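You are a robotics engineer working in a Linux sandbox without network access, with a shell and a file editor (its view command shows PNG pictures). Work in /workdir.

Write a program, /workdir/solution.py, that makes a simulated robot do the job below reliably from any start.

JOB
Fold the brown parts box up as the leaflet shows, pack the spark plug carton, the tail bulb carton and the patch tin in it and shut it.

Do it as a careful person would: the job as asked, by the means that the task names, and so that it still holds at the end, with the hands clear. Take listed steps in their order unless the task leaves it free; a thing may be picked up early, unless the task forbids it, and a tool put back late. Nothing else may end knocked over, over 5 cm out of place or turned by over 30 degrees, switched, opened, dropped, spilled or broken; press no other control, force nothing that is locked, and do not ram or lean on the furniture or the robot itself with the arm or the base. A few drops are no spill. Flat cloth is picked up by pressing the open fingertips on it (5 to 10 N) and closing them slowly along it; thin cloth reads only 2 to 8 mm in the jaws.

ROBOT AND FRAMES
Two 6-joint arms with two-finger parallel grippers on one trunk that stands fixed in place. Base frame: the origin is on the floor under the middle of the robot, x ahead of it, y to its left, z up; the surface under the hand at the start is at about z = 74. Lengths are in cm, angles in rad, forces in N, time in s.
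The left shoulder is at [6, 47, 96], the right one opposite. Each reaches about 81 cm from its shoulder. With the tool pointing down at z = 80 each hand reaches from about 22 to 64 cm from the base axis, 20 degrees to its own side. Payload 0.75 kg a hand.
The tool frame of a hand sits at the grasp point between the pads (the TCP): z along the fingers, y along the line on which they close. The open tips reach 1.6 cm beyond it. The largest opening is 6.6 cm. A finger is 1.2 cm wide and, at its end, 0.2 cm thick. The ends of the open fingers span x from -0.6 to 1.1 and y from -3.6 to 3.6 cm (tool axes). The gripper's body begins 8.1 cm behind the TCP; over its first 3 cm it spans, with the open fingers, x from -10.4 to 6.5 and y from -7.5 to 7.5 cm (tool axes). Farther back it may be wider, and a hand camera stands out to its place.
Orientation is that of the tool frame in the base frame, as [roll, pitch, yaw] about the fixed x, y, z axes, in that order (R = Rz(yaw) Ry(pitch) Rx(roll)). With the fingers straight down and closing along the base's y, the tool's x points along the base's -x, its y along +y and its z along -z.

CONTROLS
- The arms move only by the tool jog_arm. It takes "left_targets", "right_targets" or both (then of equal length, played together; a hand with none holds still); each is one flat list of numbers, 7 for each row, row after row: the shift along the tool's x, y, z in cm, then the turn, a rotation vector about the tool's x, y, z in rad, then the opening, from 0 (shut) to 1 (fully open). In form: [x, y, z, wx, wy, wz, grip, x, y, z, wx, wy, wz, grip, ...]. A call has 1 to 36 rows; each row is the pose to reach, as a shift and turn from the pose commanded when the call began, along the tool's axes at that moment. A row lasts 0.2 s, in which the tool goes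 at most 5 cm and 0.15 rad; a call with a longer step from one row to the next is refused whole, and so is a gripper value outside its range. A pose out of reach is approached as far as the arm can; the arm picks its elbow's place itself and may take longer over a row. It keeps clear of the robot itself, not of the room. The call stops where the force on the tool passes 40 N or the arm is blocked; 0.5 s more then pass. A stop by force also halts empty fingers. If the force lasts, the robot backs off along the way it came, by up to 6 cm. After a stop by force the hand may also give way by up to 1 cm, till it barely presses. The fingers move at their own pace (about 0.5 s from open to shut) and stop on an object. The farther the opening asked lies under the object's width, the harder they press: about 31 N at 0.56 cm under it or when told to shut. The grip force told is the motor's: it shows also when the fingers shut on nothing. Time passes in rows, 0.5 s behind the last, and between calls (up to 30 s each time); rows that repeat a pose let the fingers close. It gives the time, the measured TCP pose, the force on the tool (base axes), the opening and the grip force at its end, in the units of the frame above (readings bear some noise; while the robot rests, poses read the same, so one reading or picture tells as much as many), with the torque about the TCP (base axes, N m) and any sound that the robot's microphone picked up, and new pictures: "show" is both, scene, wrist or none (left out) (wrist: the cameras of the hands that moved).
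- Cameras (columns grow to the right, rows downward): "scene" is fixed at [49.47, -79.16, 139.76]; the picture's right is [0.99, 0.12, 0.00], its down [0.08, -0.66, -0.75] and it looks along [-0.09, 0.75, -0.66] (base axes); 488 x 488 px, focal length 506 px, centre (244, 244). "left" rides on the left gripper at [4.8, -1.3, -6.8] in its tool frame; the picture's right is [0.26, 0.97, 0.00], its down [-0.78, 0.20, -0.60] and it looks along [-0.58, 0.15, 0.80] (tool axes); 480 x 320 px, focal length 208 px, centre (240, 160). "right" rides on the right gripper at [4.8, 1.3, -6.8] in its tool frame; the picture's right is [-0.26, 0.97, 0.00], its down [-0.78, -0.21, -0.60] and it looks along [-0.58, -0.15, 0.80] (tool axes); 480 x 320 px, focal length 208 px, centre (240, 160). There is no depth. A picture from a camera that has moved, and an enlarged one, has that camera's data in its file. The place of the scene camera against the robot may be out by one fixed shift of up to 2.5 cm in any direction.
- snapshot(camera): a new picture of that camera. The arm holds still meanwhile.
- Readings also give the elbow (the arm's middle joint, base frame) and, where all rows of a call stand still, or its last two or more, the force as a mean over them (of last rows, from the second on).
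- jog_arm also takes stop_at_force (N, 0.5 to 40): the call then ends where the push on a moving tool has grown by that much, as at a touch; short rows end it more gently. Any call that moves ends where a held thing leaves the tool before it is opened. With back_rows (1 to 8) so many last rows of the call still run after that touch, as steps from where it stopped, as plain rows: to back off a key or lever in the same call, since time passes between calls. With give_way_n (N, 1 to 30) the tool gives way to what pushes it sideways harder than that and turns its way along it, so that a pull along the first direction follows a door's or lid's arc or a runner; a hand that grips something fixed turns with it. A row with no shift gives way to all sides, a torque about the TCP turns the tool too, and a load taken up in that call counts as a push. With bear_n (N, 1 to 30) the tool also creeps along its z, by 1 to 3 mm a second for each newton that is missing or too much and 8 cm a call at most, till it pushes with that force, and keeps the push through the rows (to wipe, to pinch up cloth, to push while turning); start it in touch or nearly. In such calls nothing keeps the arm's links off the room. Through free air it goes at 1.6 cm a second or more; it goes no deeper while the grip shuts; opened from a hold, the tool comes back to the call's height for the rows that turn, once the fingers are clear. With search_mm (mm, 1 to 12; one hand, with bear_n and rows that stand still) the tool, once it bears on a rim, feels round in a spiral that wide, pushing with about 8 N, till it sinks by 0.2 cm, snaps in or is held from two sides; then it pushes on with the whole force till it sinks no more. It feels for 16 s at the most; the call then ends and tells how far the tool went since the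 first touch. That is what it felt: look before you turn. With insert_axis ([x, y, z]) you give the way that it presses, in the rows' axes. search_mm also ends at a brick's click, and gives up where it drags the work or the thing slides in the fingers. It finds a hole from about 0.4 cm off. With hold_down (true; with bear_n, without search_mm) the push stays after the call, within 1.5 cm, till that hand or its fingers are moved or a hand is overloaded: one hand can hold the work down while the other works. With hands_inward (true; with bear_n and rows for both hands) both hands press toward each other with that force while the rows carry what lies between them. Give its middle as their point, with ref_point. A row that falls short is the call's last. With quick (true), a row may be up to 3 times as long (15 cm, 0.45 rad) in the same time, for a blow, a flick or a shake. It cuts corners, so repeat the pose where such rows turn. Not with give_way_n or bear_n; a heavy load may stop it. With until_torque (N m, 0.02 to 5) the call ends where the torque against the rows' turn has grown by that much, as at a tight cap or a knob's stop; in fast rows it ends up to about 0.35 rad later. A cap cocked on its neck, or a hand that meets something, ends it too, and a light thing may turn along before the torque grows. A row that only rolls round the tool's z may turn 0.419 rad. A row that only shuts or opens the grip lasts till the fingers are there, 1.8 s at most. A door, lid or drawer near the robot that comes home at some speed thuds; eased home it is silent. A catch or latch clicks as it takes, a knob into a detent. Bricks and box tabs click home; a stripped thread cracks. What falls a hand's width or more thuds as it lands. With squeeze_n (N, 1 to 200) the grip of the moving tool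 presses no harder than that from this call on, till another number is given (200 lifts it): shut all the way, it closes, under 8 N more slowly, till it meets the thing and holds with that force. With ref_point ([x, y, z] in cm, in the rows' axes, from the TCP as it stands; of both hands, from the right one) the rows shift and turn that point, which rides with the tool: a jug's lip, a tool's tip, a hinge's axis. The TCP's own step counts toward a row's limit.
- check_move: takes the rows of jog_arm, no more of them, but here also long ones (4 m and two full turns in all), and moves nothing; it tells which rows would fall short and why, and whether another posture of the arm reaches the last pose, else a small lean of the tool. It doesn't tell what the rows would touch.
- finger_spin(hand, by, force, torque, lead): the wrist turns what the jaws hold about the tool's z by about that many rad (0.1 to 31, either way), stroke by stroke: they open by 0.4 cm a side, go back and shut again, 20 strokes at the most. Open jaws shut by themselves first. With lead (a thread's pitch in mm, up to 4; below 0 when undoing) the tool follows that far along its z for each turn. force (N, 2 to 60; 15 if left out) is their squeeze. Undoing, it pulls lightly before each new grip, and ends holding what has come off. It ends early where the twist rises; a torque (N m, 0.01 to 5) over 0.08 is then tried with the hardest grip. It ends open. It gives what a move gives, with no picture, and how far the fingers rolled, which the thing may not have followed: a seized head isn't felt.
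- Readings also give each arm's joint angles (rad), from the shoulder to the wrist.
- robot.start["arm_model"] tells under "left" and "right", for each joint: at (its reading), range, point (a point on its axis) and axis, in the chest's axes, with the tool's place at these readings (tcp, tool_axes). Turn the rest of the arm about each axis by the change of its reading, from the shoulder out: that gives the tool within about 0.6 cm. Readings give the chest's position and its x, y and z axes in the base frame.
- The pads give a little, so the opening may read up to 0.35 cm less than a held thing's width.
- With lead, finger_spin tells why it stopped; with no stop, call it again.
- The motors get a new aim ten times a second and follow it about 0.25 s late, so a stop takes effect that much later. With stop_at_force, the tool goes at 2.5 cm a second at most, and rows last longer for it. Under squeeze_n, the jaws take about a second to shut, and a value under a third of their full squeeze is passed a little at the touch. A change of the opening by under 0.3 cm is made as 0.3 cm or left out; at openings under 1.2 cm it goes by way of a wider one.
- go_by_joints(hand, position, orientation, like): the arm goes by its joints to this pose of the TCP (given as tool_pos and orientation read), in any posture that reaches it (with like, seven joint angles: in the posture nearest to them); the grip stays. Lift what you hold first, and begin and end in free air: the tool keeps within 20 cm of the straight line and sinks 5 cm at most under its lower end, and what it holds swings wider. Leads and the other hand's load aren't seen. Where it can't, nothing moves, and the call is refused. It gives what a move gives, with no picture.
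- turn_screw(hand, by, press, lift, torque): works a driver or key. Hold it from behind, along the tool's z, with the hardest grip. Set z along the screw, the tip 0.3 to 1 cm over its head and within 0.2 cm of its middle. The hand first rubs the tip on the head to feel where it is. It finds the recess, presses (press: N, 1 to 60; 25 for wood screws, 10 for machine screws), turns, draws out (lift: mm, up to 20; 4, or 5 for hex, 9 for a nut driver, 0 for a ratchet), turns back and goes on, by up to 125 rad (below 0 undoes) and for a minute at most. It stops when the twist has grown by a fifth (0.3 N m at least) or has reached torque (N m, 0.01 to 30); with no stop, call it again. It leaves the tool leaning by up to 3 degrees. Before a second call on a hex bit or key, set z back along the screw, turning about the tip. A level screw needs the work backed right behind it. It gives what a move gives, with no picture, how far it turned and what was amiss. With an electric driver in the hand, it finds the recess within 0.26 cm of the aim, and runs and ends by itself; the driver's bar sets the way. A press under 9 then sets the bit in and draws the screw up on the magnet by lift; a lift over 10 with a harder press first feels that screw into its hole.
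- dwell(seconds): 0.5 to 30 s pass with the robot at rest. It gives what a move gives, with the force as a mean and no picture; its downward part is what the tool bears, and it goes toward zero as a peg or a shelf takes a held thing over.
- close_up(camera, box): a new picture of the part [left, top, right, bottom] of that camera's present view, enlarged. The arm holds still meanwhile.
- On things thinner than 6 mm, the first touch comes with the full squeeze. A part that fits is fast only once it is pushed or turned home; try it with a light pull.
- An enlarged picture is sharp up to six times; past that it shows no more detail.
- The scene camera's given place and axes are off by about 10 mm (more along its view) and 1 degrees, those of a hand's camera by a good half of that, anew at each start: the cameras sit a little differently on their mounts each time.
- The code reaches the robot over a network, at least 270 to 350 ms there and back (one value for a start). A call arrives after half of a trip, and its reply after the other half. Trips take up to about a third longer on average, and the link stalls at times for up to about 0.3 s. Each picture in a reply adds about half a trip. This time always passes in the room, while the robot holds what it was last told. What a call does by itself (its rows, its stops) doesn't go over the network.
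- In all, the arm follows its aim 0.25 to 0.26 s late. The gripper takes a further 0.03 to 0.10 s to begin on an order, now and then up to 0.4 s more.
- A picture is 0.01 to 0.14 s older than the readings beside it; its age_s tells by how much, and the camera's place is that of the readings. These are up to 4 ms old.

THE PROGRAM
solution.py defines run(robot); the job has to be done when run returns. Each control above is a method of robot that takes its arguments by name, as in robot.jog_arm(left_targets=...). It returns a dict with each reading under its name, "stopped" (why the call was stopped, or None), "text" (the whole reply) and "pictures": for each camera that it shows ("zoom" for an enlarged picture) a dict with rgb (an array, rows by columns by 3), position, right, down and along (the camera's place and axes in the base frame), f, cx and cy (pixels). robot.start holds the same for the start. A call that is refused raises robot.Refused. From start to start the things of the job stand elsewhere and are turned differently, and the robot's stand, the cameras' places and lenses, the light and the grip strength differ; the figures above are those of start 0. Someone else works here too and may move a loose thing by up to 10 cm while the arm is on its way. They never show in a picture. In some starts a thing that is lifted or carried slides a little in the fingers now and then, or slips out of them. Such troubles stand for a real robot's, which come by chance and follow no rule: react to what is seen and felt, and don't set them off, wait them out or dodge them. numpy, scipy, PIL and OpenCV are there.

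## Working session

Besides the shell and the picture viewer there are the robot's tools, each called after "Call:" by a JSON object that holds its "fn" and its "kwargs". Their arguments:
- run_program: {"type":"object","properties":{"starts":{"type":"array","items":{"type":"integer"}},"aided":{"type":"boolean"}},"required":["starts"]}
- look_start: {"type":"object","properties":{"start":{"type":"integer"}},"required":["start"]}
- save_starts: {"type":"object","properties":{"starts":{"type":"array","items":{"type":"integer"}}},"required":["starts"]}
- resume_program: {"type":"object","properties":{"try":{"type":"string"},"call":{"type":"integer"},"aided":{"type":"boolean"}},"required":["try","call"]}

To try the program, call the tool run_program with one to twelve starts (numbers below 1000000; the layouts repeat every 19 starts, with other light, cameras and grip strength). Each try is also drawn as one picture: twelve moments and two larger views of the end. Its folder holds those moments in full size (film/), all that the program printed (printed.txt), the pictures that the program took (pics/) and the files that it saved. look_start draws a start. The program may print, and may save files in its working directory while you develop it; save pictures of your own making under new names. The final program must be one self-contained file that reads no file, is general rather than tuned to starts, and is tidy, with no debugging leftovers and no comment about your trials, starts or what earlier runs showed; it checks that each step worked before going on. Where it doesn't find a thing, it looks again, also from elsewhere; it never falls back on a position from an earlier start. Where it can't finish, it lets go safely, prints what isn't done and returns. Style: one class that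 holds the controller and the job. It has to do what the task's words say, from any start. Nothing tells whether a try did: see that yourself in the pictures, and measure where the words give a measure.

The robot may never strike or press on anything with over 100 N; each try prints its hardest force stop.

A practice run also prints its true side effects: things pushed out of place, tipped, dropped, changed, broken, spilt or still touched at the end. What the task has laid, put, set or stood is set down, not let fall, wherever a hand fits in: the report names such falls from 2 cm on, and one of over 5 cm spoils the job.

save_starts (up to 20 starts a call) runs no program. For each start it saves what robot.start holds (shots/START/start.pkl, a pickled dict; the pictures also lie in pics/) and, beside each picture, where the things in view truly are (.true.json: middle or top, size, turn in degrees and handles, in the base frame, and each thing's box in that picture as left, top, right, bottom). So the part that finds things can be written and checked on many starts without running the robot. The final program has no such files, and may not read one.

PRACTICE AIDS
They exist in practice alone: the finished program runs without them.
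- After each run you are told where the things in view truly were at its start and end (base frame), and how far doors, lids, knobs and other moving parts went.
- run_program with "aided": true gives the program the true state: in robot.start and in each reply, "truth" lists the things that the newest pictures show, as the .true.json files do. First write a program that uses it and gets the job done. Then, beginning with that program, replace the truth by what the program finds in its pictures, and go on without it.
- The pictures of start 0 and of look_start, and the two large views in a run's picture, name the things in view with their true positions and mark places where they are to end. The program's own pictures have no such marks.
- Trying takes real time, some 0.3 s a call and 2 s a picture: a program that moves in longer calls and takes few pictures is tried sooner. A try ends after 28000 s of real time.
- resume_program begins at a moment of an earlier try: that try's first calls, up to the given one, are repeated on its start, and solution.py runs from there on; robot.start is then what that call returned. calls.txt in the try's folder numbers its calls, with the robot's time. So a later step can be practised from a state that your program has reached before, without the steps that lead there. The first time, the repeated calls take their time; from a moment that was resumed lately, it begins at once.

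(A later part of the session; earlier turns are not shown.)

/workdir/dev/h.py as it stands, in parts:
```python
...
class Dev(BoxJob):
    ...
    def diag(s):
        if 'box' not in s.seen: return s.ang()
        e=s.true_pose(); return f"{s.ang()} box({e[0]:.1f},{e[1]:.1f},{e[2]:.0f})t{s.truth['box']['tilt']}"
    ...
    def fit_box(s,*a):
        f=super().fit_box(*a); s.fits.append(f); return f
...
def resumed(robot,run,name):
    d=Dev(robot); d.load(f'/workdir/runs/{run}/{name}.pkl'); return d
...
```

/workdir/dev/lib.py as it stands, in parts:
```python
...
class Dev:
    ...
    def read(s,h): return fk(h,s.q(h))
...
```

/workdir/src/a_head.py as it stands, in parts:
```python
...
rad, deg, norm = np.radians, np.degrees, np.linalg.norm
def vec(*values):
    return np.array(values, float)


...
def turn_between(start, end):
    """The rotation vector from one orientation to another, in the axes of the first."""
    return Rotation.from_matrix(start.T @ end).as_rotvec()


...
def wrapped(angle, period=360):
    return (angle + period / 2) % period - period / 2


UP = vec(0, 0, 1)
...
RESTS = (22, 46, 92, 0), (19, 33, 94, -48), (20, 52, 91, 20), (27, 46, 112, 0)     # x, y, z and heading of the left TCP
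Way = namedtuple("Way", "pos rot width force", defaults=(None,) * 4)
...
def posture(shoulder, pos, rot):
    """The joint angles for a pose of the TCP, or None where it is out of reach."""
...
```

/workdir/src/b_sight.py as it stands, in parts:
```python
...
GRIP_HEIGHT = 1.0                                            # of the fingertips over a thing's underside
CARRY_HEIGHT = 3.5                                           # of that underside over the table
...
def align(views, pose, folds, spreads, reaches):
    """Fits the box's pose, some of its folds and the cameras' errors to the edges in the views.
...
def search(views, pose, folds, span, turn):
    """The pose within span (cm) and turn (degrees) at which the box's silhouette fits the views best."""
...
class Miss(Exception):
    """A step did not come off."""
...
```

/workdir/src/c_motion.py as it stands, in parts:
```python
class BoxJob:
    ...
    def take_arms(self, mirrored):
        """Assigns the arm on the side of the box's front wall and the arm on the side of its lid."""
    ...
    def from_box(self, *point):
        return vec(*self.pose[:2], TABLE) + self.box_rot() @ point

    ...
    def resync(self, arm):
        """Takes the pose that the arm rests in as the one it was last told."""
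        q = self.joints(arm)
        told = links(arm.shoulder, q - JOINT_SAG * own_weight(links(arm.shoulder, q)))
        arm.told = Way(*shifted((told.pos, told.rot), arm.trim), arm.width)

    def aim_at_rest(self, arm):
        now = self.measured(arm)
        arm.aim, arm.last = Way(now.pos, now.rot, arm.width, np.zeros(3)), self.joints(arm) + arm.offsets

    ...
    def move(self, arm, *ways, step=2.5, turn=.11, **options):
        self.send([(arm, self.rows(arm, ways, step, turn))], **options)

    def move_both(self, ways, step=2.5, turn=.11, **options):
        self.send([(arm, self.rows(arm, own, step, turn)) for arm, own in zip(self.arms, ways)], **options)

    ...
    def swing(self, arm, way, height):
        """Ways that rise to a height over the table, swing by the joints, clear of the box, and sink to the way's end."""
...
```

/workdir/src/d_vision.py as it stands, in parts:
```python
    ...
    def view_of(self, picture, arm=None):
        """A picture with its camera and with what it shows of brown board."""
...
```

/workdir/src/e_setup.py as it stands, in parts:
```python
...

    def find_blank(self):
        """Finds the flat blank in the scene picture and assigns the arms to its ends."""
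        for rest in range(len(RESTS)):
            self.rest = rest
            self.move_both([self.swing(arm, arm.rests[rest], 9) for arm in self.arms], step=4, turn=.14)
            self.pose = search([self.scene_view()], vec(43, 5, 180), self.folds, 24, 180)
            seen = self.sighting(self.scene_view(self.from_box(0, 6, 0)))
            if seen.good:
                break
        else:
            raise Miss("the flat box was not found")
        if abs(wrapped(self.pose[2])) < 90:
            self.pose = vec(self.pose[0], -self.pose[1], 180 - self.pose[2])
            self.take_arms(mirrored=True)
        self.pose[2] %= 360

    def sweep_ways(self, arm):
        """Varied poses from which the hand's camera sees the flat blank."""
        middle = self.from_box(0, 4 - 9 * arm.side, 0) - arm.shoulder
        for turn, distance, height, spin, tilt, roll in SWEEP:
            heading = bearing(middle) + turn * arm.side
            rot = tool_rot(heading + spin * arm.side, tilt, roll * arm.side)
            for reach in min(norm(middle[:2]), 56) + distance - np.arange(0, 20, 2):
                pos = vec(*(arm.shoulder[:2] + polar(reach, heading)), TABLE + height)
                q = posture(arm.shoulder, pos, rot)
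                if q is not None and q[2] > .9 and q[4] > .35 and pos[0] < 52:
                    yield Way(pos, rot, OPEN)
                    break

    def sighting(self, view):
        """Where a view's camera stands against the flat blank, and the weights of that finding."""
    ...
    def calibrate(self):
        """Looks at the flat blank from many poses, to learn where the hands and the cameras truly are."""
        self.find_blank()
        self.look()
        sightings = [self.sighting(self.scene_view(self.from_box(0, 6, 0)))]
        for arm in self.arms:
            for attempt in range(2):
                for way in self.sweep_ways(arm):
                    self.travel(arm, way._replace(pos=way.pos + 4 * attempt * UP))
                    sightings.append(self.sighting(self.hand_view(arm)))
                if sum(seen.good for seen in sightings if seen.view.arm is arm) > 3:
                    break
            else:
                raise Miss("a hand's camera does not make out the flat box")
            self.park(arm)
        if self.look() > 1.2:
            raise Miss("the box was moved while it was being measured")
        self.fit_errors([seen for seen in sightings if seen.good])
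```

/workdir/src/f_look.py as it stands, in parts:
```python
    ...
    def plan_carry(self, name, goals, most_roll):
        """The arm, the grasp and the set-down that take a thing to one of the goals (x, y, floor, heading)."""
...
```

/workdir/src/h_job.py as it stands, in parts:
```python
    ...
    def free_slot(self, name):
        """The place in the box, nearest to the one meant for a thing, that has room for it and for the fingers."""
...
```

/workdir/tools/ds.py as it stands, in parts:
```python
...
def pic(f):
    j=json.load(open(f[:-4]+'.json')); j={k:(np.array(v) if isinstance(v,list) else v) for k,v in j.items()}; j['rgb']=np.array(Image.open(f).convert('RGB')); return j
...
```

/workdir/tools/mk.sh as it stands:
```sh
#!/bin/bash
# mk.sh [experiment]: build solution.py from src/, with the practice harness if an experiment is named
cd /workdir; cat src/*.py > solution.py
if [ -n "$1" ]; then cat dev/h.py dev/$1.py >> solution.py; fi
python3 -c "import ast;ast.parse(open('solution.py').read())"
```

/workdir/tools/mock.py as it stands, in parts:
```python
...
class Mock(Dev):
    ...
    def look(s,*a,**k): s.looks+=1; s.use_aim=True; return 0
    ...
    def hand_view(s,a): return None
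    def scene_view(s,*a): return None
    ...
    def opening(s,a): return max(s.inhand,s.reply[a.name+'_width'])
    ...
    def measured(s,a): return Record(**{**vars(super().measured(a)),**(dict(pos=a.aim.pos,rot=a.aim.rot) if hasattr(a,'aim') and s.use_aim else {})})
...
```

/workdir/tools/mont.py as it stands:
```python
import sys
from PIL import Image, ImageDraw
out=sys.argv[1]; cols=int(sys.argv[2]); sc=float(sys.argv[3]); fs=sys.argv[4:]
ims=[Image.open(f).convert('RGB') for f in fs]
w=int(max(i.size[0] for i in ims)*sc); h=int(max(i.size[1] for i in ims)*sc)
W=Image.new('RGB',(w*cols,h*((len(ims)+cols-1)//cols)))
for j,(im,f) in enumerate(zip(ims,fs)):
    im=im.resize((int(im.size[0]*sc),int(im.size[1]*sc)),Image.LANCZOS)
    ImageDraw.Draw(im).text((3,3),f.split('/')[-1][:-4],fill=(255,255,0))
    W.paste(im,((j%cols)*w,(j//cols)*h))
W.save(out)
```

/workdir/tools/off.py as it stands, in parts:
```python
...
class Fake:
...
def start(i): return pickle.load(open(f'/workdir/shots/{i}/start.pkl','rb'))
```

```bash
cd /workdir; cat tools/off.py; cat tools/ds.py; cat dev/h.py; cat dev/x2.py dev/x3.py; ls runs | tail -15; ls runs/101_start609 runs/101_start609/pics | head -60; cat runs/101_start609/log.txt | head -40
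```

```text
# offline helpers
import glob
exec(''.join(open(f).read() for f in sorted(glob.glob('/workdir/src/*.py')))+open('/workdir/dev/h.py').read())
class Fake:
    def __init__(s,start): s.start=start
def start(i): return pickle.load(open(f'/workdir/shots/{i}/start.pkl','rb'))
# dataset of looks from a run folder
exec(open('/workdir/tools/off.py').read())
import json,re
from PIL import Image
SH={'ns':'near side','fs':'far side','nfe':'near front ear','nbe':'near back ear','ffe':'far front ear','fbe':'far back ear','nw':'near wing','fw':'far wing'}
def pic(f):
    j=json.load(open(f[:-4]+'.json')); j={k:(np.array(v) if isinstance(v,list) else v) for k,v in j.items()}; j['rgb']=np.array(Image.open(f).convert('RGB')); return j
def looks(run):
    R='/workdir/runs/'+run; st=start(int(run.split('start')[1])%19 if 0 else int(run.split('start')[1])); d=Dev(Fake(st)); 
    raw=BoxJob(Fake(st)); d.load(R+'/calibrate.pkl'); base=dict(d.reply); m=d.mirror
    mount={}
    for arm in d.arms:
        d.reply=st; q=d.joints(arm); rd=links(arm.shoulder,q); p=st['pictures'][arm.name]
        ax=Rotation.from_matrix(np.stack([p['right'],p['down'],p['along']],1)).as_matrix()
        mount[arm.name]=((m*p['position']-rd.pos)@rd.rot, rd.rot.T@(m[:,None]*ax))
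    calls=[(int(l.split()[0]),l.split()[3]) for l in open(R+'/calls.txt') if l.split()[3] in('snapshot','close_up')]
    files=sorted((f for f in glob.glob(R+'/pics/*.png') if not os.path.basename(f).startswith('000')),key=lambda f:int(os.path.basename(f).split('_')[0]))
    assert len(files)==len(calls),(len(files),len(calls))
    at={c[0]:f for c,f in zip(calls,files)}; prev=dict.fromkeys(PANELS,0.); ppose=None
    for l in open(R+'/log.txt'):
        g=re.match(r"\s*(\d+) look (\(.*?\)) moved .*?pose \[(.*?)\] err \[(.*?)\]",l)
        if not g: continue
        n=int(g[1]); pose=vec(*g[3].split()); est=dict.fromkeys(PANELS,0.); tru=dict(est)
        for k,a,b in re.findall(r"(\w+)=(-?\d+)/(-?\d+)",l): est[SH.get(k,k)]=float(a); tru[SH.get(k,k)]=float(b)
        while n in at and not(at[n].endswith('zoom.png') and n-1 not in at) and n-1 in at: n-=1
        if n+1 in at and at[n].endswith('zoom.png') and not at[n+1].endswith(('zoom.png','scene.png')):
            p=pic(at[n+1]); name=at[n+1].split('_')[-1][:-4]; arm=next(a for a in d.arms if a.name==name)
            ax=m[:,None]*Rotation.from_matrix(np.stack([p['right'],p['down'],p['along']],1)).as_matrix()
            rot=ax@mount[name][1].T; pos=m*p['position']-rot@mount[name][0]; q=posture(arm.shoulder,pos,rot)
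            if q is not None:
                q=q*(vec(-1,1,1,-1,1,-1) if arm.side>0 else 1); d.reply=dict(base); d.reply[name+'_joint angles']=[q[0],q[1],0,*q[2:]]; d.reply[name+'_width']=6.6
                yield Record(d=d,n=int(g[1]),run=run,sought=eval(g[2]),pose=pose,ppose=pose if ppose is None or norm(pose-ppose)>3 else ppose,est=est,true=tru,prev=prev,files=(at[n],at[n+1]),views=[d.view_of(pic(at[n])),d.view_of(p,arm)])
        prev=tru; ppose=pose
if __name__=='__main__':
    for r in ('077_start11','077_start0','077_start2','077_start5'):
        for L in looks(r): print(r,L.n,L.sought,[(round(L.est[s]),round(L.true[s])) for s in L.sought],os.path.basename(L.files[1]))


# ======================================================================== practice harness
import pickle, os, sys, time, traceback
np.set_printoptions(precision=2, suppress=True, linewidth=220)
import types; sys.modules['solmod']=types.ModuleType('solmod'); sys.modules['solmod'].Way=Way; Way.__module__='solmod'
TNAME={'front':'front wall','top':'wall top','inner':'inner wall','back':'back wall','lid':'lid','flap':'lid flap'}
def short(n): return ''.join(w[0] for w in n.split()) if ' ' in n else n
def log(*a):
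    with open('log.txt','a') as f: print(*a,file=f)
class Dev(BoxJob):
    verbose=True
    def __init__(s,robot):
        s.n=0; s.truth={}; s.note(robot.start)
        if 'scene' not in robot.start['pictures'] or 'left' not in robot.start['pictures']: robot.start['pictures']=pickle.load(open('/workdir/shots/0/start.pkl','rb'))['pictures']
        super().__init__(robot)
    def note(s,r):
        s.seen={x['name'].replace('brown parts ','').replace('box ',''):x for x in r.get('truth') or []}; s.truth.update(s.seen)
    def call(s,control,**k):
        s.n+=1; r=super().call(control,**k); s.note(r)
        if r.get('stopped'): s.say('STOPPED',r['stopped'][:70],[r[h+'_force'] for h in('left','right')])
        for l in r['text'].split('\n'):
            if 'heard' in l or 'short' in l: s.say('NOTE',l[:120])
        return r
    def true_pose(s):
        if 'box' not in s.truth: return s.pose
        b=s.truth['box']; m=s.mirror[1]
        return vec(b['centre'][0],b['centre'][1]*m,(b['yaw'] if m>0 else 180-b['yaw'])%360)
    def tname(s,n):
        if n in TNAME: return TNAME[n]
        if ' ' not in n or 'tab' in n: return None
        h,p=n.split(' ',1); return ('right ' if (h=='near')==(s.mirror[1]>0) else 'left ')+{'wing':'lid wing'}.get(p,p)
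    def true_folds(s): return {n:s.truth.get(s.tname(n),{}).get('now',0.) for n in PANELS}
    def state(s): return {k:v for k,v in s.__dict__.items() if k not in('robot','lastfit','fits')}
    def save(s,name):
        pickle.dump(s.state(),open(name+'.pkl','wb')); s.say('saved',name)
    def load(s,f): s.__dict__.update(pickle.load(open(f,'rb')))
    def ang(s):
        return ' '.join(f"{short(n)}={a:.0f}"+('' if s.tname(n) in s.seen else '?') for n,a in s.true_folds().items() if abs(a)>1.5 and not(s.locked and n not in('back','lid','flap','near wing','far wing') and abs(a-90)<(12 if n in('top','inner') else 6)))
    def diag(s):
        if 'box' not in s.seen: return s.ang()
        e=s.true_pose(); return f"{s.ang()} box({e[0]:.1f},{e[1]:.1f},{e[2]:.0f})t{s.truth['box']['tilt']}"
    def say(s,*a): log(f"{s.n:3d}",*a)
    def look(s,arm=None,sought=None,*a,**k):
        s.fits=[]; r=super().look(arm,sought,*a,**k); s.lastfit=next(f for f in s.fits if f.pose is s.pose); t=s.true_folds(); e=s.pose-s.true_pose(); e[2]=wrapped(e[2])
        s.say('look',(sought,) if sought else (),'moved %.1f'%r,'pose',s.pose.round(1),'err',e.round(2),'share %.2f'%s.lastfit.share,[int(f.support) for f in s.fits],' '.join(f"{short(n)}={s.folds[n]:.0f}/{t[n]:.0f}" for n in PANELS if abs(s.folds[n])>3 or abs(t[n])>3)); return r
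    def fit_box(s,*a):
        f=super().fit_box(*a); s.fits.append(f); return f
    def force(s,a): return (vec(*s.reply[a.name+'_force'])*s.mirror@s.box_rot()).round().astype(int)
    def work(s,plane,toe,*rows,**k):
        super().work(plane,toe,*rows,**k)
        if s.verbose: a=plane.arm; s.say('   ',a.name[0],np.array(rows[-1],float),'in',s.toe_at(plane,-1),'out',s.toe_at(plane,1),'w',s.opening(a),'sh %.1f'%s.outer_share(plane),'F',s.force(a),s.diag())
    def carry(s,name,*a,**k):
        r=super().carry(name,*a,**k); t=s.truth.get(name); s.say('carry',name,r,s.places[name],'true',t and (t['centre'],t['yaw'],t['tilt'])); return r
    def spot(s,name,view,*a,**k):
        r=super().spot(name,view,*a,**k); t=s.truth.get(name); m=s.mirror[1]
        s.say('  spot',name,view.arm and view.arm.name,r if r is None or not t else (r.round(1),(r[:2]-vec(t['centre'][0],t['centre'][1]*m)).round(2),round(wrapped(r[2]-t['yaw']*m,180))))
        return r
    def zoom(s,*p,r=20): s.scene_view(s.from_box(*(p or (0,4,4))),r)
    def steps(s,names):
        for n in names.split():
            s.say('== ',n,'t=%.0f'%s.reply['clock']); trouble=s.attempt(getattr(s,n))
            if trouble:
                s.say('FAILED',n,trouble,s.diag()); print(s.n,'FAILED',n,trouble,s.diag()); s.zoom(r=30); return False
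            s.say('done',n,s.diag()); s.save(n); print(s.n,n,end='; ')
        return True
    def withdraw(s):
        s.say('WITHDRAW',s.diag()); print(s.n,'WITHDRAW',sys.exc_info()[1],end='; '); log(''.join(l for l in traceback.format_exc().splitlines(True) if 'File' in l or l[0]!=' ')); super().withdraw()
    def finish(s):
        for arm in s.arms: s.park(arm,12)
        s.call('dwell',seconds=20); s.zoom(); s.say('END',s.diag()); print('END',s.diag())
def resumed(robot,run,name):
    d=Dev(robot); d.load(f'/workdir/runs/{run}/{name}.pkl'); return d
import glob
def auto(robot,*runs):
    for pat in runs:
        for f in sorted(glob.glob(f'/workdir/runs/{pat}/*.pkl'),reverse=True):
            r=pickle.load(open(f,'rb'))['reply']
            if r['left_joint angles']==robot.start['left_joint angles'] or (abs(r['clock']-robot.start['clock'])<3 and norm(vec(*r['left_joint angles'],*r['right_joint angles'])-vec(*robot.start['left_joint angles'],*robot.start['right_joint angles']))<.01):
                d=Dev(robot); d.load(f); print('from',f.split('runs/')[1],end='; '); d.origin=os.path.basename(f)[:-4]; return d
    raise SystemExit('no checkpoint')
def run(robot):
    d=Dev(robot)
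    if d.steps('calibrate clear_table fold_sides fold_ears fold_front fold_lid_flaps raise_back pack shut'): d.finish()
def run(robot):
    d=resumed(robot,'077_start11','pack'); d.folds['near wing']=90
    if d.steps('shut'): d.finish()
100_start582
100_start591
100_start593
101_start608
101_start609
101_start611
101_start612
101_start614
101_start615
101_start616
101_start617
101_start619
101_start621
101_start623
101_start625
runs/101_start609:
calls.txt
film
film.png
log.txt
pics
printed.txt
solution.py

runs/101_start609/pics:
000_left.json
000_left.png
000_right.json
000_right.png
000_scene.json
000_scene.png
002_scene.json
002_scene.png
003_zoom.json
003_zoom.png
004_zoom.json
004_zoom.png
005_scene.json
005_scene.png
006_left.json
006_left.png
007_right.json
007_right.png
008_zoom.json
008_zoom.png
017_zoom.json
017_zoom.png
018_scene.json
018_scene.png
019_left.json
019_left.png
020_right.json
020_right.png
021_zoom.json
021_zoom.png
023_scene.json
023_scene.png
024_zoom.json
024_zoom.png
025_zoom.json
025_zoom.png
026_scene.json
026_scene.png
027_left.json
027_left.png
028_right.json
028_right.png
029_zoom.json
029_zoom.png
038_zoom.json
038_zoom.png
039_scene.json
039_scene.png
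040_left.json
040_left.png
  0 ==  calibrate t=0
  8 WITHDRAW  box(41.2,-0.1,144)t0
Traceback (most recent call last):
  File "solution.py", line 1494, in attempt
  File "solution.py", line 803, in calibrate
  File "solution.py", line 1560, in look
  File "solution.py", line 853, in look
<run_path>.Miss: the box is not seen

 27 WITHDRAW  box(41.2,-0.1,144)t0
Traceback (most recent call last):
  File "solution.py", line 1494, in attempt
  File "solution.py", line 803, in calibrate
  File "solution.py", line 1560, in look
  File "solution.py", line 853, in look
<run_path>.Miss: the box is not seen

 46 WITHDRAW  box(41.2,-0.1,144)t0
Traceback (most recent call last):
  File "solution.py", line 1494, in attempt
  File "solution.py", line 803, in calibrate
  File "solution.py", line 1560, in look
  File "solution.py", line 853, in look
<run_path>.Miss: the box is not seen

 65 WITHDRAW  box(41.2,-0.1,144)t0
Traceback (most recent call last):
  File "solution.py", line 1494, in attempt
  File "solution.py", line 803, in calibrate
  File "solution.py", line 1560, in look
  File "solution.py", line 853, in look
<run_path>.Miss: the box is not seen

 84 WITHDRAW  box(41.2,-0.1,144)t0
Traceback (most recent call last):
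  File "solution.py", line 1494, in attempt
  File "solution.py", line 803, in calibrate
  File "solution.py", line 1560, in look
  File "solution.py", line 853, in look
<run_path>.Miss: the box is not seen
```

```bash
cd /workdir; cat > /tmp/t609.py <<'E'
exec(open('/workdir/tools/ds.py').read().split("if __name__")[0])
import os; os.chdir('/tmp')
st=start(609); d=Dev(Fake(st)); R='/workdir/runs/101_start609/pics/'
for arm in d.arms:
    w=arm.rests[0]; q=posture(arm.shoulder,w.pos,w.rot)*(vec(-1,1,1,-1,1,-1) if arm.side>0 else 1); d.reply=dict(d.reply); d.reply[arm.name+'_joint angles']=[q[0],q[1],0,*q[2:]]
v=d.view_of(pic(R+'002_scene.png'))
d.pose=search([v],vec(43,5,180),d.folds,24,180); print('search',d.pose)
z=d.view_of(pic(R+'003_zoom.png')); s=d.sighting(z); print(s.pose,s.good,s.camera[0]-z.camera[0],deg(turn_between(z.camera[1],s.camera[1])))
d.fits=[]
for p in (d.pose,s.pose,vec(41.2,-.1,144)):
    f=d.fit_box([z],p,d.folds); print(f.pose,f.share,f.support)
    f=align([z],p,d.folds,(vec(2,2,5),{},[vec(1.5,1.5,1.5,.015,.015,.015)]),(2,1.2,.7,.4,.2,.2)); print(' free',f.pose,f.share,f.matched,f.cameras[0][0]-z.camera[0],deg(turn_between(z.camera[1],f.cameras[0][1])))
print(z.camera[0], z.focus)
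E
python3 /tmp/t609.py
```

```text
search [ 42.   -1.  142.5]
[ 41.5  -1.5 142.5] True [-2.85 -3.14  1.76] [0.66 1.04 0.35]
[ 42.1   -0.09 143.11] 0.47297297297297297 -18.261858461404547
 free [ 42.61   0.84 143.52] 0.96875 217 [-0.34 -1.04  1.68] [ 0.7   0.34 -0.38]
[ 41.22  -1.35 142.93] 0.46226415094339623 -11.168608928636345
 free [ 42.38   0.67 143.58] 0.9642857142857143 216 [-0.5  -1.22  1.68] [ 0.7   0.3  -0.43]
[ 42.1   -0.07 143.12] 0.47297297297297297 -18.26033325281929
 free [ 42.18   1.2  143.67] 0.9642857142857143 216 [-0.55 -0.73  1.6 ] [ 0.74  0.22 -0.49]
[ 31.78 -75.75 153.15] 862.1
```

```bash
cd /workdir; python3 - <<'E'
import re
p='src/e_setup.py'; s=open(p).read()
old=s[s.index('    def find_blank(self):'):s.index('    def sweep_ways')]
new='''    def find_blank(self):
        """Finds the flat blank with the scene camera, assigns the arms to its ends and returns that sighting."""
        self.scene_error = np.zeros(6)
        for rest in range(len(RESTS)):
            self.rest = rest
            self.move_both([self.swing(arm, arm.rests[rest], 9) for arm in self.arms], step=4, turn=.14)
            x, y, heading = search([self.scene_view()], vec(43, 5, 180), self.folds, 24, 180)
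            if abs(wrapped(heading)) < 90:
                y, heading = -y, 180 - heading
                self.take_arms(mirrored=self.mirror[1] > 0)
            self.pose = vec(x, y, heading % 360)
            seen = self.sighting(self.scene_view(self.from_box(0, 6, 0)))
            if seen.good:
                (place, axes), given = seen.camera, seen.view.given
                self.pose, self.scene_error = seen.pose, np.r_[place - given[0], turn_between(np.eye(3), axes @ given[1].T)]
                return seen
        raise Miss("the flat box was not found")

'''
s=s.replace(old,new)
s=s.replace('''        self.find_blank()
        self.look()
        sightings = [self.sighting(self.scene_view(self.from_box(0, 6, 0)))]
''','''        sightings = [self.find_blank()]
''')
open(p,'w').write(s)
E
sed -n '/== *pack/,$p' runs/101_start615/log.txt | grep -v "File\|Traceback\|^$" | cut -c1-230 | head -90
```

```text
663 ==  pack t=1592
674 look () moved 0.6 pose [ 37.5  -3.8 180.7] err [ 0.29  0.06 -0.3 ] share 1.00 [66] front=90/90 top=90/81 inner=90/98 back=31/32 flap=56/56 ns=96/90 nfe=88/90 nbe=88/88 nw=94/95 fs=91/90 ffe=87/90 fbe=87/88 fw=89/88
678   spot patch tin right (array([ 44.2, -47.1,  -1.1]), array([0.61, 0.09]), 0)
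686 look () moved 0.2 pose [ 37.6  -3.8 181. ] err [ 0.41  0.1  -0.05] share 0.99 [126] front=89/90 top=90/81 inner=90/98 back=29/32 flap=56/56 ns=90/90 nfe=88/90 nbe=88/88 nw=95/95 fs=91/90 ffe=87/90 fbe=87/88 fw=91/88
692 carry patch tin True [ 33.22  -5.6  -89.05] true ([32.9, -5.3, 75.3], 91.0, 0)
693   spot patch tin right (array([33.3, -5. , 89.8]), array([0.37, 0.29]), -1)
704 look () moved 0.1 pose [ 37.    4.1 180.2] err [0.26 0.08 0.2 ] share 1.00 [86] front=90/90 top=90/81 inner=90/98 back=30/30 flap=56/56 ns=90/90 nfe=88/90 nbe=88/88 nw=95/95 fs=92/90 ffe=87/90 fbe=86/88 fw=91/88
708   spot tail bulb carton left (array([43.8, 47.3, -0.2]), array([-0.1 ,  0.16]), 0)
716 look () moved 0.1 pose [ 36.9   4.1 180.1] err [0.22 0.06 0.05] share 0.92 [66] front=89/90 top=90/81 inner=90/98 back=30/30 flap=56/56 ns=90/90 nfe=88/90 nbe=87/88 nw=95/95 fs=92/90 ffe=87/90 fbe=86/88 fw=91/88
722 carry tail bulb carton True [42.09  1.91 90.05] true ([41.8, 1.9, 75.6], -90.0, 0)
723   spot tail bulb carton left (array([42. ,  1.7, 89.8]), array([ 0.24, -0.22]), 0)
728   spot spark plug carton left (array([32.6, 51.7, 84. ]), array([-0.04, -0.19]), 3)
739 look () moved 13.8 pose [ 33.3  -6.3 163.7] err [ 0.33 -0.01  0.7 ] share 0.84 [-94, -93, 36] front=90/90 top=90/81 inner=90/98 back=29/31 flap=58/56 ns=90/90 nfe=88/90 nbe=87/88 nw=95/95 fs=92/90 ffe=87/90 fbe=86/87 fw=91/88
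745 carry spark plug carton True [33.94 -8.03 73.7 ] true ([33.7, -8.0, 75.5], -106.0, 0)
746   spot spark plug carton left (array([33.8, -8. , 74.6]), array([ 0.05, -0.  ]), 1)
746 done pack back=31 flap=56 nw=95 fw=88 box(33.0,-6.3,163)t0
746 saved pack
746 ==  shut t=1758
748 NOTE right hand out of reach, approached as far as the arm can: row 7 (row 7: the arm would meet the robot's body; short by 0
750 look ('back',) moved 0.2 pose [ 33.5  -6.2 163.5] err [0.47 0.14 0.45] share 0.92 [102, 99, 71, 53, 50, 32, 29] front=90/90 top=90/81 inner=90/98 back=29/31 flap=58/56 ns=87/90 nfe=88/90 nbe=87/88 nw=95/95 fs=92/90 ffe=87/90 f
760 look () moved 0.2 pose [ 41.    0.1 179.7] err [0.2  0.04 0.71] share 0.98 [81] front=90/90 top=90/82 inner=90/97 back=30/30 flap=58/56 ns=87/90 nfe=88/90 nbe=87/88 nw=95/95 fs=92/90 ffe=87/90 fbe=83/87 fw=89/88
772     l [ 13.   17.  -40.    4.2] in [ 9.46 19.79] out [12.69 17.09] w 4.21 sh 0.5 F [ 0  0 -2] back=31 flap=56? nw=95? fw=88 box(40.8,0.1,179)t0
774 look ('lid',) moved 0.2 pose [ 41.1   0.2 179.8] err [0.31 0.14 0.84] share 0.79 [36] front=91/90 top=90/82 inner=90/97 back=97/31 flap=58/56 ns=78/90 nfe=88/90 nbe=87/88 nw=95/95 fs=92/90 ffe=87/90 fbe=83/87 fw=89/88
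774 WITHDRAW back=31 flap=56? nw=95? fw=88 box(40.8,0.1,179)t0
<run_path>.Miss: the lid has not come over
785 look () moved 0.1 pose [ 41.1   0.2 179.8] err [0.28 0.08 0.81] share 0.60 [0, 0, 0] front=91/90 top=90/82 inner=90/97 back=97/31 flap=58/56 ns=78/90 nfe=88/90 nbe=87/88 nw=95/95 fs=92/90 ffe=87/90 fbe=83/87 fw=89/88
788 look ('back',) moved 0.3 pose [ 41.1   0.5 179.8] err [0.25 0.37 0.83] share 1.00 [85, 86, 49, 1, 12, 6, 7] front=92/90 top=90/82 inner=90/97 back=31/31 flap=57/56 ns=78/90 nfe=88/90 nbe=87/88 nw=96/95 fs=90/90 ffe=87/90 fbe=8
799     l [ 13.   17.  -40.    4.2] in [ 9.56 19.78] out [12.71 17.14] w 4.12 sh 0.4 F [ 0 -1 -2] lid=106 flap=57 nbe=118 nw=99 fbe=124 fw=97 box(40.5,0.0,178)t0
801 look ('lid',) moved 0.6 pose [ 40.9   0.2 178.4] err [0.36 0.22 0.35] share 0.85 [55] front=90/90 top=90/82 inner=90/97 back=94/-0 lid=21/106 flap=57/57 ns=70/90 nfe=88/90 nbe=87/118 nw=96/99 fs=91/90 ffe=87/90 fbe=83/124 fw=8
801 WITHDRAW lid=106 flap=57 nbe=118 nw=99 fbe=124 fw=97 box(40.5,0.0,178)t0
<run_path>.Miss: the lid has not come over
812 look () moved 2.8 pose [ 39.2   0.7 172.6] err [0.25 0.15 0.6 ] share 0.60 [0, -1, -1] front=90/90 top=90/82 inner=90/97 back=94/18 lid=21/61 flap=57/56 ns=69/90 nfe=88/90 nbe=87/88 nw=96/95 fs=92/90 ffe=87/90 fbe=83/88 fw=89/
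815 look ('back',) moved 0.2 pose [ 39.2   0.5 172.5] err [0.28 0.02 0.47] share 1.00 [8, 0, 85, 124, 124, 16, -13] front=90/90 top=90/82 inner=90/97 back=18/18 lid=61/61 flap=59/56 ns=71/90 nfe=93/90 nbe=87/88 nw=94/95 fs=91/90 f
824 look () moved 0.3 pose [ 40.8  -0.1 179.3] err [0.25 0.04 0.31] share 0.99 [58] front=90/90 top=90/82 inner=90/97 back=16/17 lid=59/61 flap=59/56 ns=71/90 nfe=93/90 nbe=87/88 nw=94/95 fs=92/90 ffe=87/90 fbe=85/88 fw=91/88
832 look ('back',) moved 0.7 pose [ 40.8   0.4 178.1] err [0.27 0.14 0.12] share 0.98 [72] front=90/90 top=90/82 inner=90/97 back=16/16 lid=60/60 flap=59/56 ns=75/90 nfe=95/90 nbe=87/88 nw=95/95 fs=92/90 ffe=87/90 fbe=85/88 fw=89/
834     r [ 17.15  13.28 -45.     0.  ] in [15.25 13.39] out [15.27 13.37] w 0.02 sh 0.2 F [2 2 0] back=17 lid=62 flap=56 nw=95? fw=88 box(40.5,0.3,178)t0
842 look ('back',) moved 5.8 pose [ 38.2  -0.1 159.7] err [ 0.3  -0.01  0.73] share 0.56 [-43, 15, 15] front=90/90 top=90/82 inner=90/97 back=33/5 lid=2/42 flap=74/46 ns=75/90 nfe=95/90 nbe=87/88 nw=95/95 fs=91/90 ffe=87/90 fbe=85
842 WITHDRAW back=5 lid=42 flap=46 nw=95 fw=88? box(37.9,-0.1,159)t0
<run_path>.Miss: the box has moved
849 look () moved 1.7 pose [ 38.9   1.4 159.8] err [ 0.25  0.08 -0.22] share 0.79 [32] front=89/90 top=90/83 inner=90/96 back=36/7 lid=2/44 flap=76/46 ns=76/90 nfe=95/90 nbe=87/88 nw=95/95 fs=90/90 ffe=87/90 fbe=85/87 fw=93/88
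852 look ('back',) moved 0.2 pose [ 39.1   1.4 159.9] err [ 0.41  0.09 -0.1 ] share 0.99 [49, 15, 141, 141, 144, -24, 41] front=89/90 top=90/83 inner=90/96 back=7/7 lid=44/44 flap=49/46 ns=76/90 nfe=95/90 nbe=87/88 nw=95/95 fs=91/
863 look () moved 0.5 pose [ 40.9   0.3 179.1] err [0.26 0.01 0.09] share 1.00 [57] front=90/90 top=90/83 inner=90/96 back=7/7 lid=42/44 flap=49/46 ns=76/90 nfe=95/90 nbe=87/88 nw=95/95 fs=91/90 ffe=87/90 fbe=86/87 fw=90/88
871 look ('back',) moved 0.8 pose [ 40.8   1.  178.2] err [0.29 0.18 0.16] share 0.96 [55] front=90/90 top=90/83 inner=90/96 back=8/7 lid=44/45 flap=49/46 ns=77/90 nfe=96/90 nbe=87/88 nw=95/95 fs=92/90 ffe=87/90 fbe=86/87 fw=89/88
873     r [ 21.78   9.56 -45.     0.  ] in [19.71 10.45] out [19.71 10.45] w 0.0 sh 0.5 F [2 2 0] back=7? lid=48 flap=46 nw=95 fw=88 box(40.5,0.9,178)t0
881 look ('back',) moved 5.8 pose [ 38.1   0.5 160.2] err [0.24 0.12 0.23] share 0.61 [14, 16, 16] front=90/90 top=90/83 inner=90/96 back=32/5 lid=2/40 flap=50/46 ns=77/90 nfe=96/90 nbe=87/88 nw=95/95 fs=91/90 ffe=87/90 fbe=86/87 
881 WITHDRAW back=5 lid=40 flap=46 nw=95 fw=88? box(37.9,0.4,160)t0
<run_path>.Miss: the box has moved
888 look () moved 1.6 pose [ 39.    1.7 161.3] err [ 0.28 -0.01  0.34] share 0.77 [28] front=90/90 top=90/83 inner=90/96 back=27/6 lid=2/42 flap=59/46 ns=77/90 nfe=96/90 nbe=87/88 nw=95/95 fs=91/90 ffe=87/90 fbe=85/87 fw=84/88
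891 look ('back',) moved 0.1 pose [ 39.1   1.7 161.2] err [0.36 0.03 0.17] share 0.99 [29, 27, 153, 153, 154, -37, 42] front=89/90 top=90/83 inner=90/96 back=6/6 lid=42/42 flap=49/46 ns=77/90 nfe=96/90 nbe=87/88 nw=96/95 fs=91/90 
902 look () moved 0.5 pose [ 40.7   0.2 179.5] err [0.17 0.02 0.5 ] share 0.99 [56] front=90/90 top=90/83 inner=90/96 back=6/6 lid=41/42 flap=49/46 ns=77/90 nfe=96/90 nbe=87/88 nw=96/95 fs=92/90 ffe=87/90 fbe=86/87 fw=90/88
910 look ('back',) moved 0.6 pose [ 40.6   0.7 178.9] err [ 0.22  0.22 -0.14] share 0.99 [59] front=90/90 top=90/83 inner=90/96 back=7/7 lid=42/43 flap=49/46 ns=78/90 nfe=96/90 nbe=87/88 nw=96/95 fs=92/90 ffe=87/90 fbe=86/87 fw=89
912     r [ 22.21   9.05 -45.     0.  ] in [20.11 10.11] out [20.11 10.11] w 0.0 sh 0.2 F [2 1 1] back=7? lid=47 flap=46 nw=95 fw=88 box(40.4,0.6,179)t0
920 look ('back',) moved 0.3 pose [ 40.6   1.  178.9] err [0.33 0.42 0.85] share 0.64 [15, 9, 9] front=92/90 top=90/83 inner=90/96 back=33/5 lid=2/40 flap=45/47 ns=79/90 nfe=96/90 nbe=87/88 nw=96/95 fs=92/90 ffe=87/90 fbe=86/87 fw
933     l [ 13.   17.  -40.    4.2] in [ 9.77 19.62] out [12.95 16.95] w 4.16 sh 0.3 F [-1  0 -2] back=24 lid=85 flap=47 nw=95 fw=86 box(38.6,1.6,175)t0
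935 look ('lid',) moved 2.6 pose [ 38.8   1.8 175. ] err [0.24 0.18 0.03] share 0.79 [51] front=91/90 top=90/83 inner=90/96 back=98/24 lid=11/85 flap=45/47 ns=80/90 nfe=96/90 nbe=89/88 nw=96/95 fs=91/90 ffe=87/90 fbe=86/88 fw=93/8
935 WITHDRAW back=24 lid=85 flap=47 nw=95 fw=86 box(38.6,1.6,175)t0
<run_path>.Miss: the lid has not come over
946 look () moved 1.1 pose [ 38.2   1.7 172.4] err [0.24 0.08 0.39] share 0.61 [5, 6, 4] front=90/90 top=90/83 inner=90/96 back=98/17 lid=11/56 flap=45/47 ns=70/90 nfe=96/90 nbe=89/88 nw=96/95 fs=91/90 ffe=87/90 fbe=86/88 fw=93/87
949 look ('back',) moved 0.1 pose [ 38.2   1.6 172.5] err [0.24 0.01 0.47] share 0.99 [16, 20, 136, 143, 143, 14, -11] front=91/90 top=90/83 inner=90/96 back=19/17 lid=54/56 flap=53/47 ns=70/90 nfe=99/90 nbe=89/88 nw=94/95 fs=91/9
960 look () moved 0.6 pose [ 40.7  -0.1 178.6] err [0.26 0.05 0.64] share 0.99 [57] front=90/90 top=90/83 inner=90/96 back=17/16 lid=54/56 flap=53/47 ns=70/90 nfe=99/90 nbe=89/88 nw=94/95 fs=91/90 ffe=87/90 fbe=85/88 fw=90/87
968 look ('back',) moved 0.7 pose [ 40.5   0.5 177.7] err [0.22 0.19 0.74] share 0.97 [67] front=90/90 top=90/83 inner=90/96 back=15/15 lid=54/55 flap=51/47 ns=73/90 nfe=101/90 nbe=89/88 nw=95/95 fs=92/90 ffe=87/90 fbe=85/88 fw=88
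970     r [ 18.46  12.61 -45.     0.  ] in [18.95 12.2 ] out [18.96 12.19] w 0.02 sh 0.6 F [2 1 1] back=15 lid=55 flap=47 nw=95? fw=87 box(40.3,0.3,177)t0
978 look ('back',) moved 5.7 pose [ 37.9  -0.  160.1] err [0.21 0.09 0.06] share 0.68 [-88, -73, 3] front=90/90 top=90/83 inner=90/96 back=32/5 lid=2/39 flap=50/46 ns=73/90 nfe=101/90 nbe=89/88 nw=95/95 fs=91/90 ffe=87/90 fbe=85/8
978 WITHDRAW back=5 lid=39 flap=46 nw=95 fw=88? box(37.7,-0.1,160)t0
<run_path>.Miss: the box has moved
984 FAILED shut the box has moved back=6 lid=41 flap=46 nw=95 fw=88 box(38.5,1.2,160)t0
```

```bash
cd /workdir; grep -h "NOTE" runs/09*/log.txt runs/10*/log.txt | grep -v heard | cut -c1-140 | sort | uniq -c | sort -rn | head -20; grep -l "out of reach" runs/*/log.txt | tail -20; sed -n '725,775p' runs/101_start615/calls.txt | cut -c1-160; cat tools/at.py; ls runs/101_start615/film
```

```text
      1 748 NOTE right hand out of reach, approached as far as the arm can: row 7 (row 7: the arm would meet the robot's body; short by 0
      1 141 NOTE left hand out of reach, approached as far as the arm can: row 1 (row 1: joint 2 at its end (1 is at the shoulder); short
runs/080_start12/log.txt
runs/080_start5/log.txt
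runs/081_start1/log.txt
runs/081_start13/log.txt
runs/081_start14/log.txt
runs/081_start15/log.txt
runs/081_start16/log.txt
runs/081_start4/log.txt
runs/081_start5/log.txt
runs/081_start9/log.txt
runs/084_start27/log.txt
runs/101_start615/log.txt
runs/101_start619/log.txt
725 1722.3 s jog_arm
726 1723.5 s jog_arm
727 1724.8 s jog_arm
728 1725.0 s snapshot
729 1726.8 s jog_arm
730 1728.0 s jog_arm
731 1729.7 s jog_arm
732 1733.5 s jog_arm
733 1741.6 s jog_arm
734 1743.0 s jog_arm
735 1743.4 s close_up
736 1743.9 s snapshot
737 1744.6 s snapshot
738 1745.0 s snapshot
739 1746.2 s close_up
740 1748.8 s jog_arm
741 1750.0 s jog_arm
742 1751.2 s jog_arm
743 1754.4 s jog_arm
744 1756.2 s jog_arm
745 1758.5 s jog_arm
746 1758.8 s snapshot
747 1765.7 s jog_arm
748 1767.9 s jog_arm
749 1768.3 s close_up
750 1768.8 s snapshot
751 1782.7 s jog_arm
752 1788.2 s jog_arm
753 1789.4 s jog_arm
754 1790.8 s jog_arm
755 1794.0 s jog_arm
756 1796.8 s jog_arm
757 1798.5 s jog_arm
758 1800.1 s jog_arm
759 1800.4 s close_up
760 1800.9 s snapshot
761 1806.5 s jog_arm
762 1807.7 s jog_arm
763 1808.9 s jog_arm
764 1810.2 s jog_arm
765 1812.4 s jog_arm
766 1815.9 s jog_arm
767 1817.9 s jog_arm
768 1819.8 s jog_arm
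769 1821.2 s jog_arm
770 1828.9 s jog_arm
771 1831.7 s jog_arm
772 1835.8 s jog_arm
773 1836.1 s close_up
774 1836.6 s snapshot
775 1839.7 s jog_arm
# at.py run call... : picture files taken by the looks that ended at these calls
import sys,glob,os
def files(run):
    R='/workdir/runs/'+run
    calls=[int(l.split()[0]) for l in open(R+'/calls.txt') if l.split()[3] in('snapshot','close_up')]
    fs=sorted((f for f in glob.glob(R+'/pics/*.png') if not os.path.basename(f).startswith('000')),key=lambda f:int(os.path.basename(f).split('_')[0]))
    return dict(zip(calls[-len(fs):],fs))
if __name__=='__main__':
    at=files(sys.argv[1])
    print(' '.join(at[n] for c in sys.argv[2:] for n in (int(c)-1,int(c)) if n in at))
00_0s.png
01_80s.png
02_130s.png
03_263s.png
04_414s.png
05_714s.png
06_888s.png
07_1224s.png
08_1511s.png
09_1925s.png
10_2211s.png
11_2376s.png
```

```bash
cd /workdir; python3 tools/mont.py /tmp/m.png 4 0.8 $(python3 tools/at.py 101_start615 716 723 728 736 738 739 750 774); sed -n '/^13[5-9]\|^14[0-9]/p' runs/101_start619/log.txt | cut -c1-200; grep -h "out of reach" runs/08*/log.txt | cut -c1-150 | head
```

```text
135     l [-1.18  6.18 -2.6   6.6 ] in [-4.5   5.93] out [2.07 5.65] w 6.58 sh 0.6 F [ 3 -2  1] ns=77 box(48.2,6.7,178)t0
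138     l [-1.18  0.15 -2.6   6.6  20.  ] in [-4.42  0.27] out [ 2.18 -0.04] w 6.6 sh -0.0 F [-3  3 24] ns=77 box(48.2,6.7,178)t0
139     l [-4.48  0.3   0.    5.7  20.  ] in [-4.15  0.31] out [1.65 0.36] w 5.8 sh -0.1 F [-3  3 18] ns=77 box(48.0,6.8,178)t0
140 STOPPED stopped in row 30 (left hand): the held thing left the tool; the comma [[0.2, 0.4, 5.9], [-0.8, 0.5, 0.3]]
141 NOTE left hand out of reach, approached as far as the arm can: row 1 (row 1: joint 2 at its end (1 is at the shoulder); short
141     l [-4.15  0.3  38.    2.45 16.83  0.    2.35] in [-3.87  0.38] out [-2.12  1.77] w 2.24 sh 0.8 F [ 9 -7 21] ns=140 nfe=-14 nbe=-14 box(48.5,6.6,178)t0
142     l [-4.15  8.    0.    6.6 ] in [-3.68  8.52] out [2.72 8.54] w 6.4 sh 0.3 F [ 0  0 -2] ns=83 nfe=-11 nbe=-11 box(48.6,6.7,177)t0
<run_path>.Miss: a place is out of reach
<run_path>.Miss: a place is out of reach
<run_path>.Miss: a place is out of reach
545 FAILED fold_ears a place is out of reach ns=90? nfe=-36 nbe=-35 fs=83? box(37.1,1.4,180)t0
349 NOTE left hand out of reach, approached as far as the arm can: row 1 (row 1: joint 6 at its end (1 is at the shoulder); short
369 NOTE left hand out of reach, approached as far as the arm can: row 1 (row 1: joint 6 at its end (1 is at the shoulder); short
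414 NOTE right hand out of reach, approached as far as the arm can: row 6 (row 6: the arm would meet the robot's body; short by 0
420 NOTE right hand out of reach, approached as far as the arm can: row 7 (row 7: the arm would meet the robot's body; short by 0
509 NOTE right hand out of reach, approached as far as the arm can: row 2 (row 2: the arm would meet the robot's body; short by 0
515 NOTE right hand out of reach, approached as far as the arm can: row 2 (row 2: the arm would meet the robot's body; short by 0
```

View /tmp/m.png

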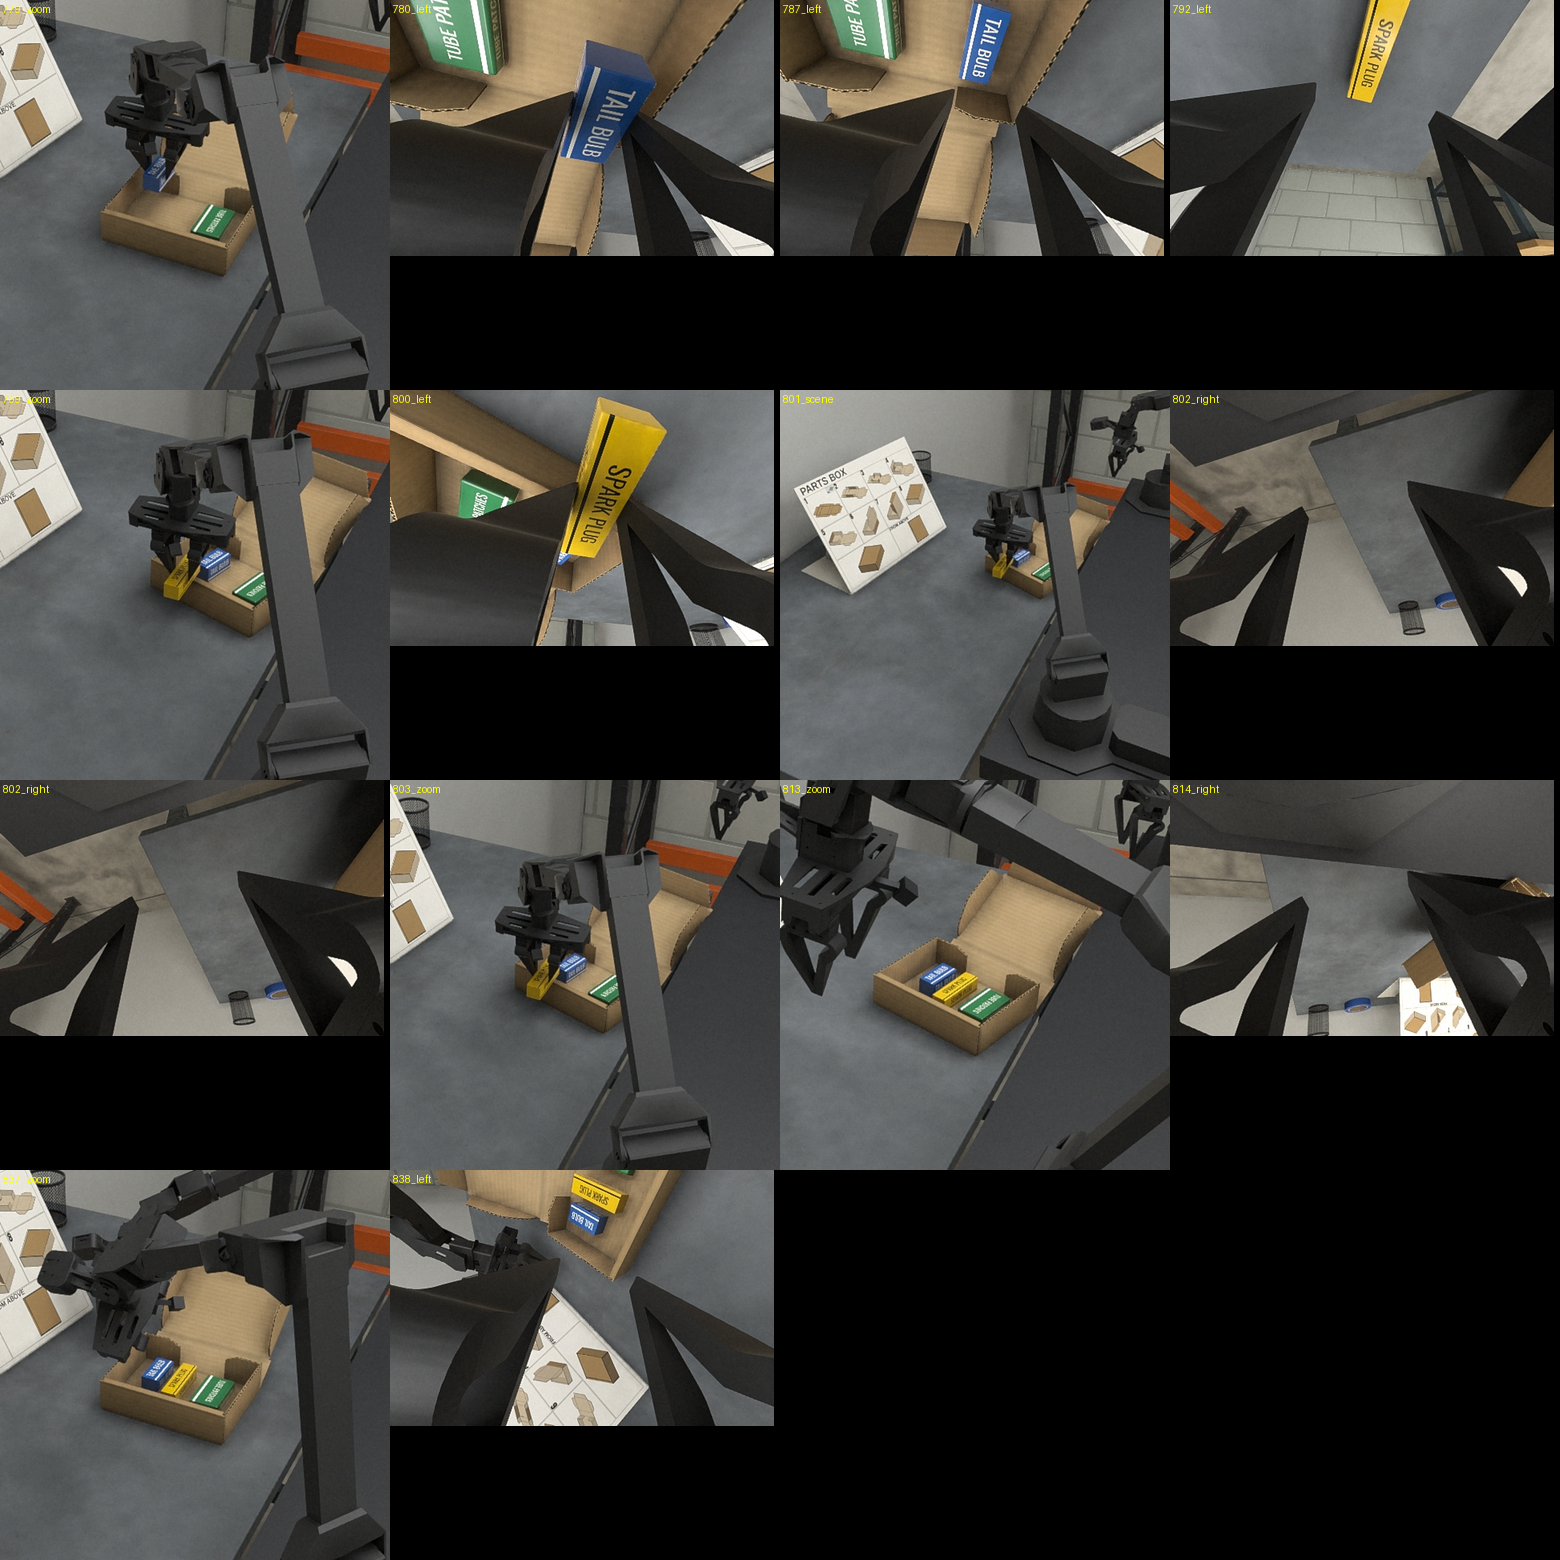

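```bash
cd /workdir; cat > dev/x5.py <<'E'
def run(robot):
    d=resumed(robot,'101_start615','raise_back'); d.reply=robot.start
    d.pose=vec(36.9,4.1,180.1)
    arm=d.front_arm; arm.width=0
    for a in d.arms: d.resync(a); d.aim_at_rest(a)
    def show(tag):
        d.scene_view(); d.hand_view(arm); t=d.truth['spark plug carton']; print(tag,d.diag(),t['centre'],t['yaw'],t['tilt'],d.opening(arm),d.measured(arm).pos.round(1))
    show('before')
    d.places['spark plug carton']=vec(32.6,51.7,84); d.packed={}
    plan=d.plan_carry('spark plug carton',[d.free_slot('spark plug carton')],0)
    ways=d.swing(arm,Way(plan.goal.pos+6.7*UP,plan.goal.rot),CARRY_HEIGHT+GRIP_HEIGHT)
    print(len(ways),[w.pos.round(1) for w in ways[1:]])
    d.move(arm,*ways[:-9]); show('mid')
    for w in ways[-9:]:
        d.move(arm,w); show('step')
E
tools/mk.sh x5
```

```text
(no output)
```

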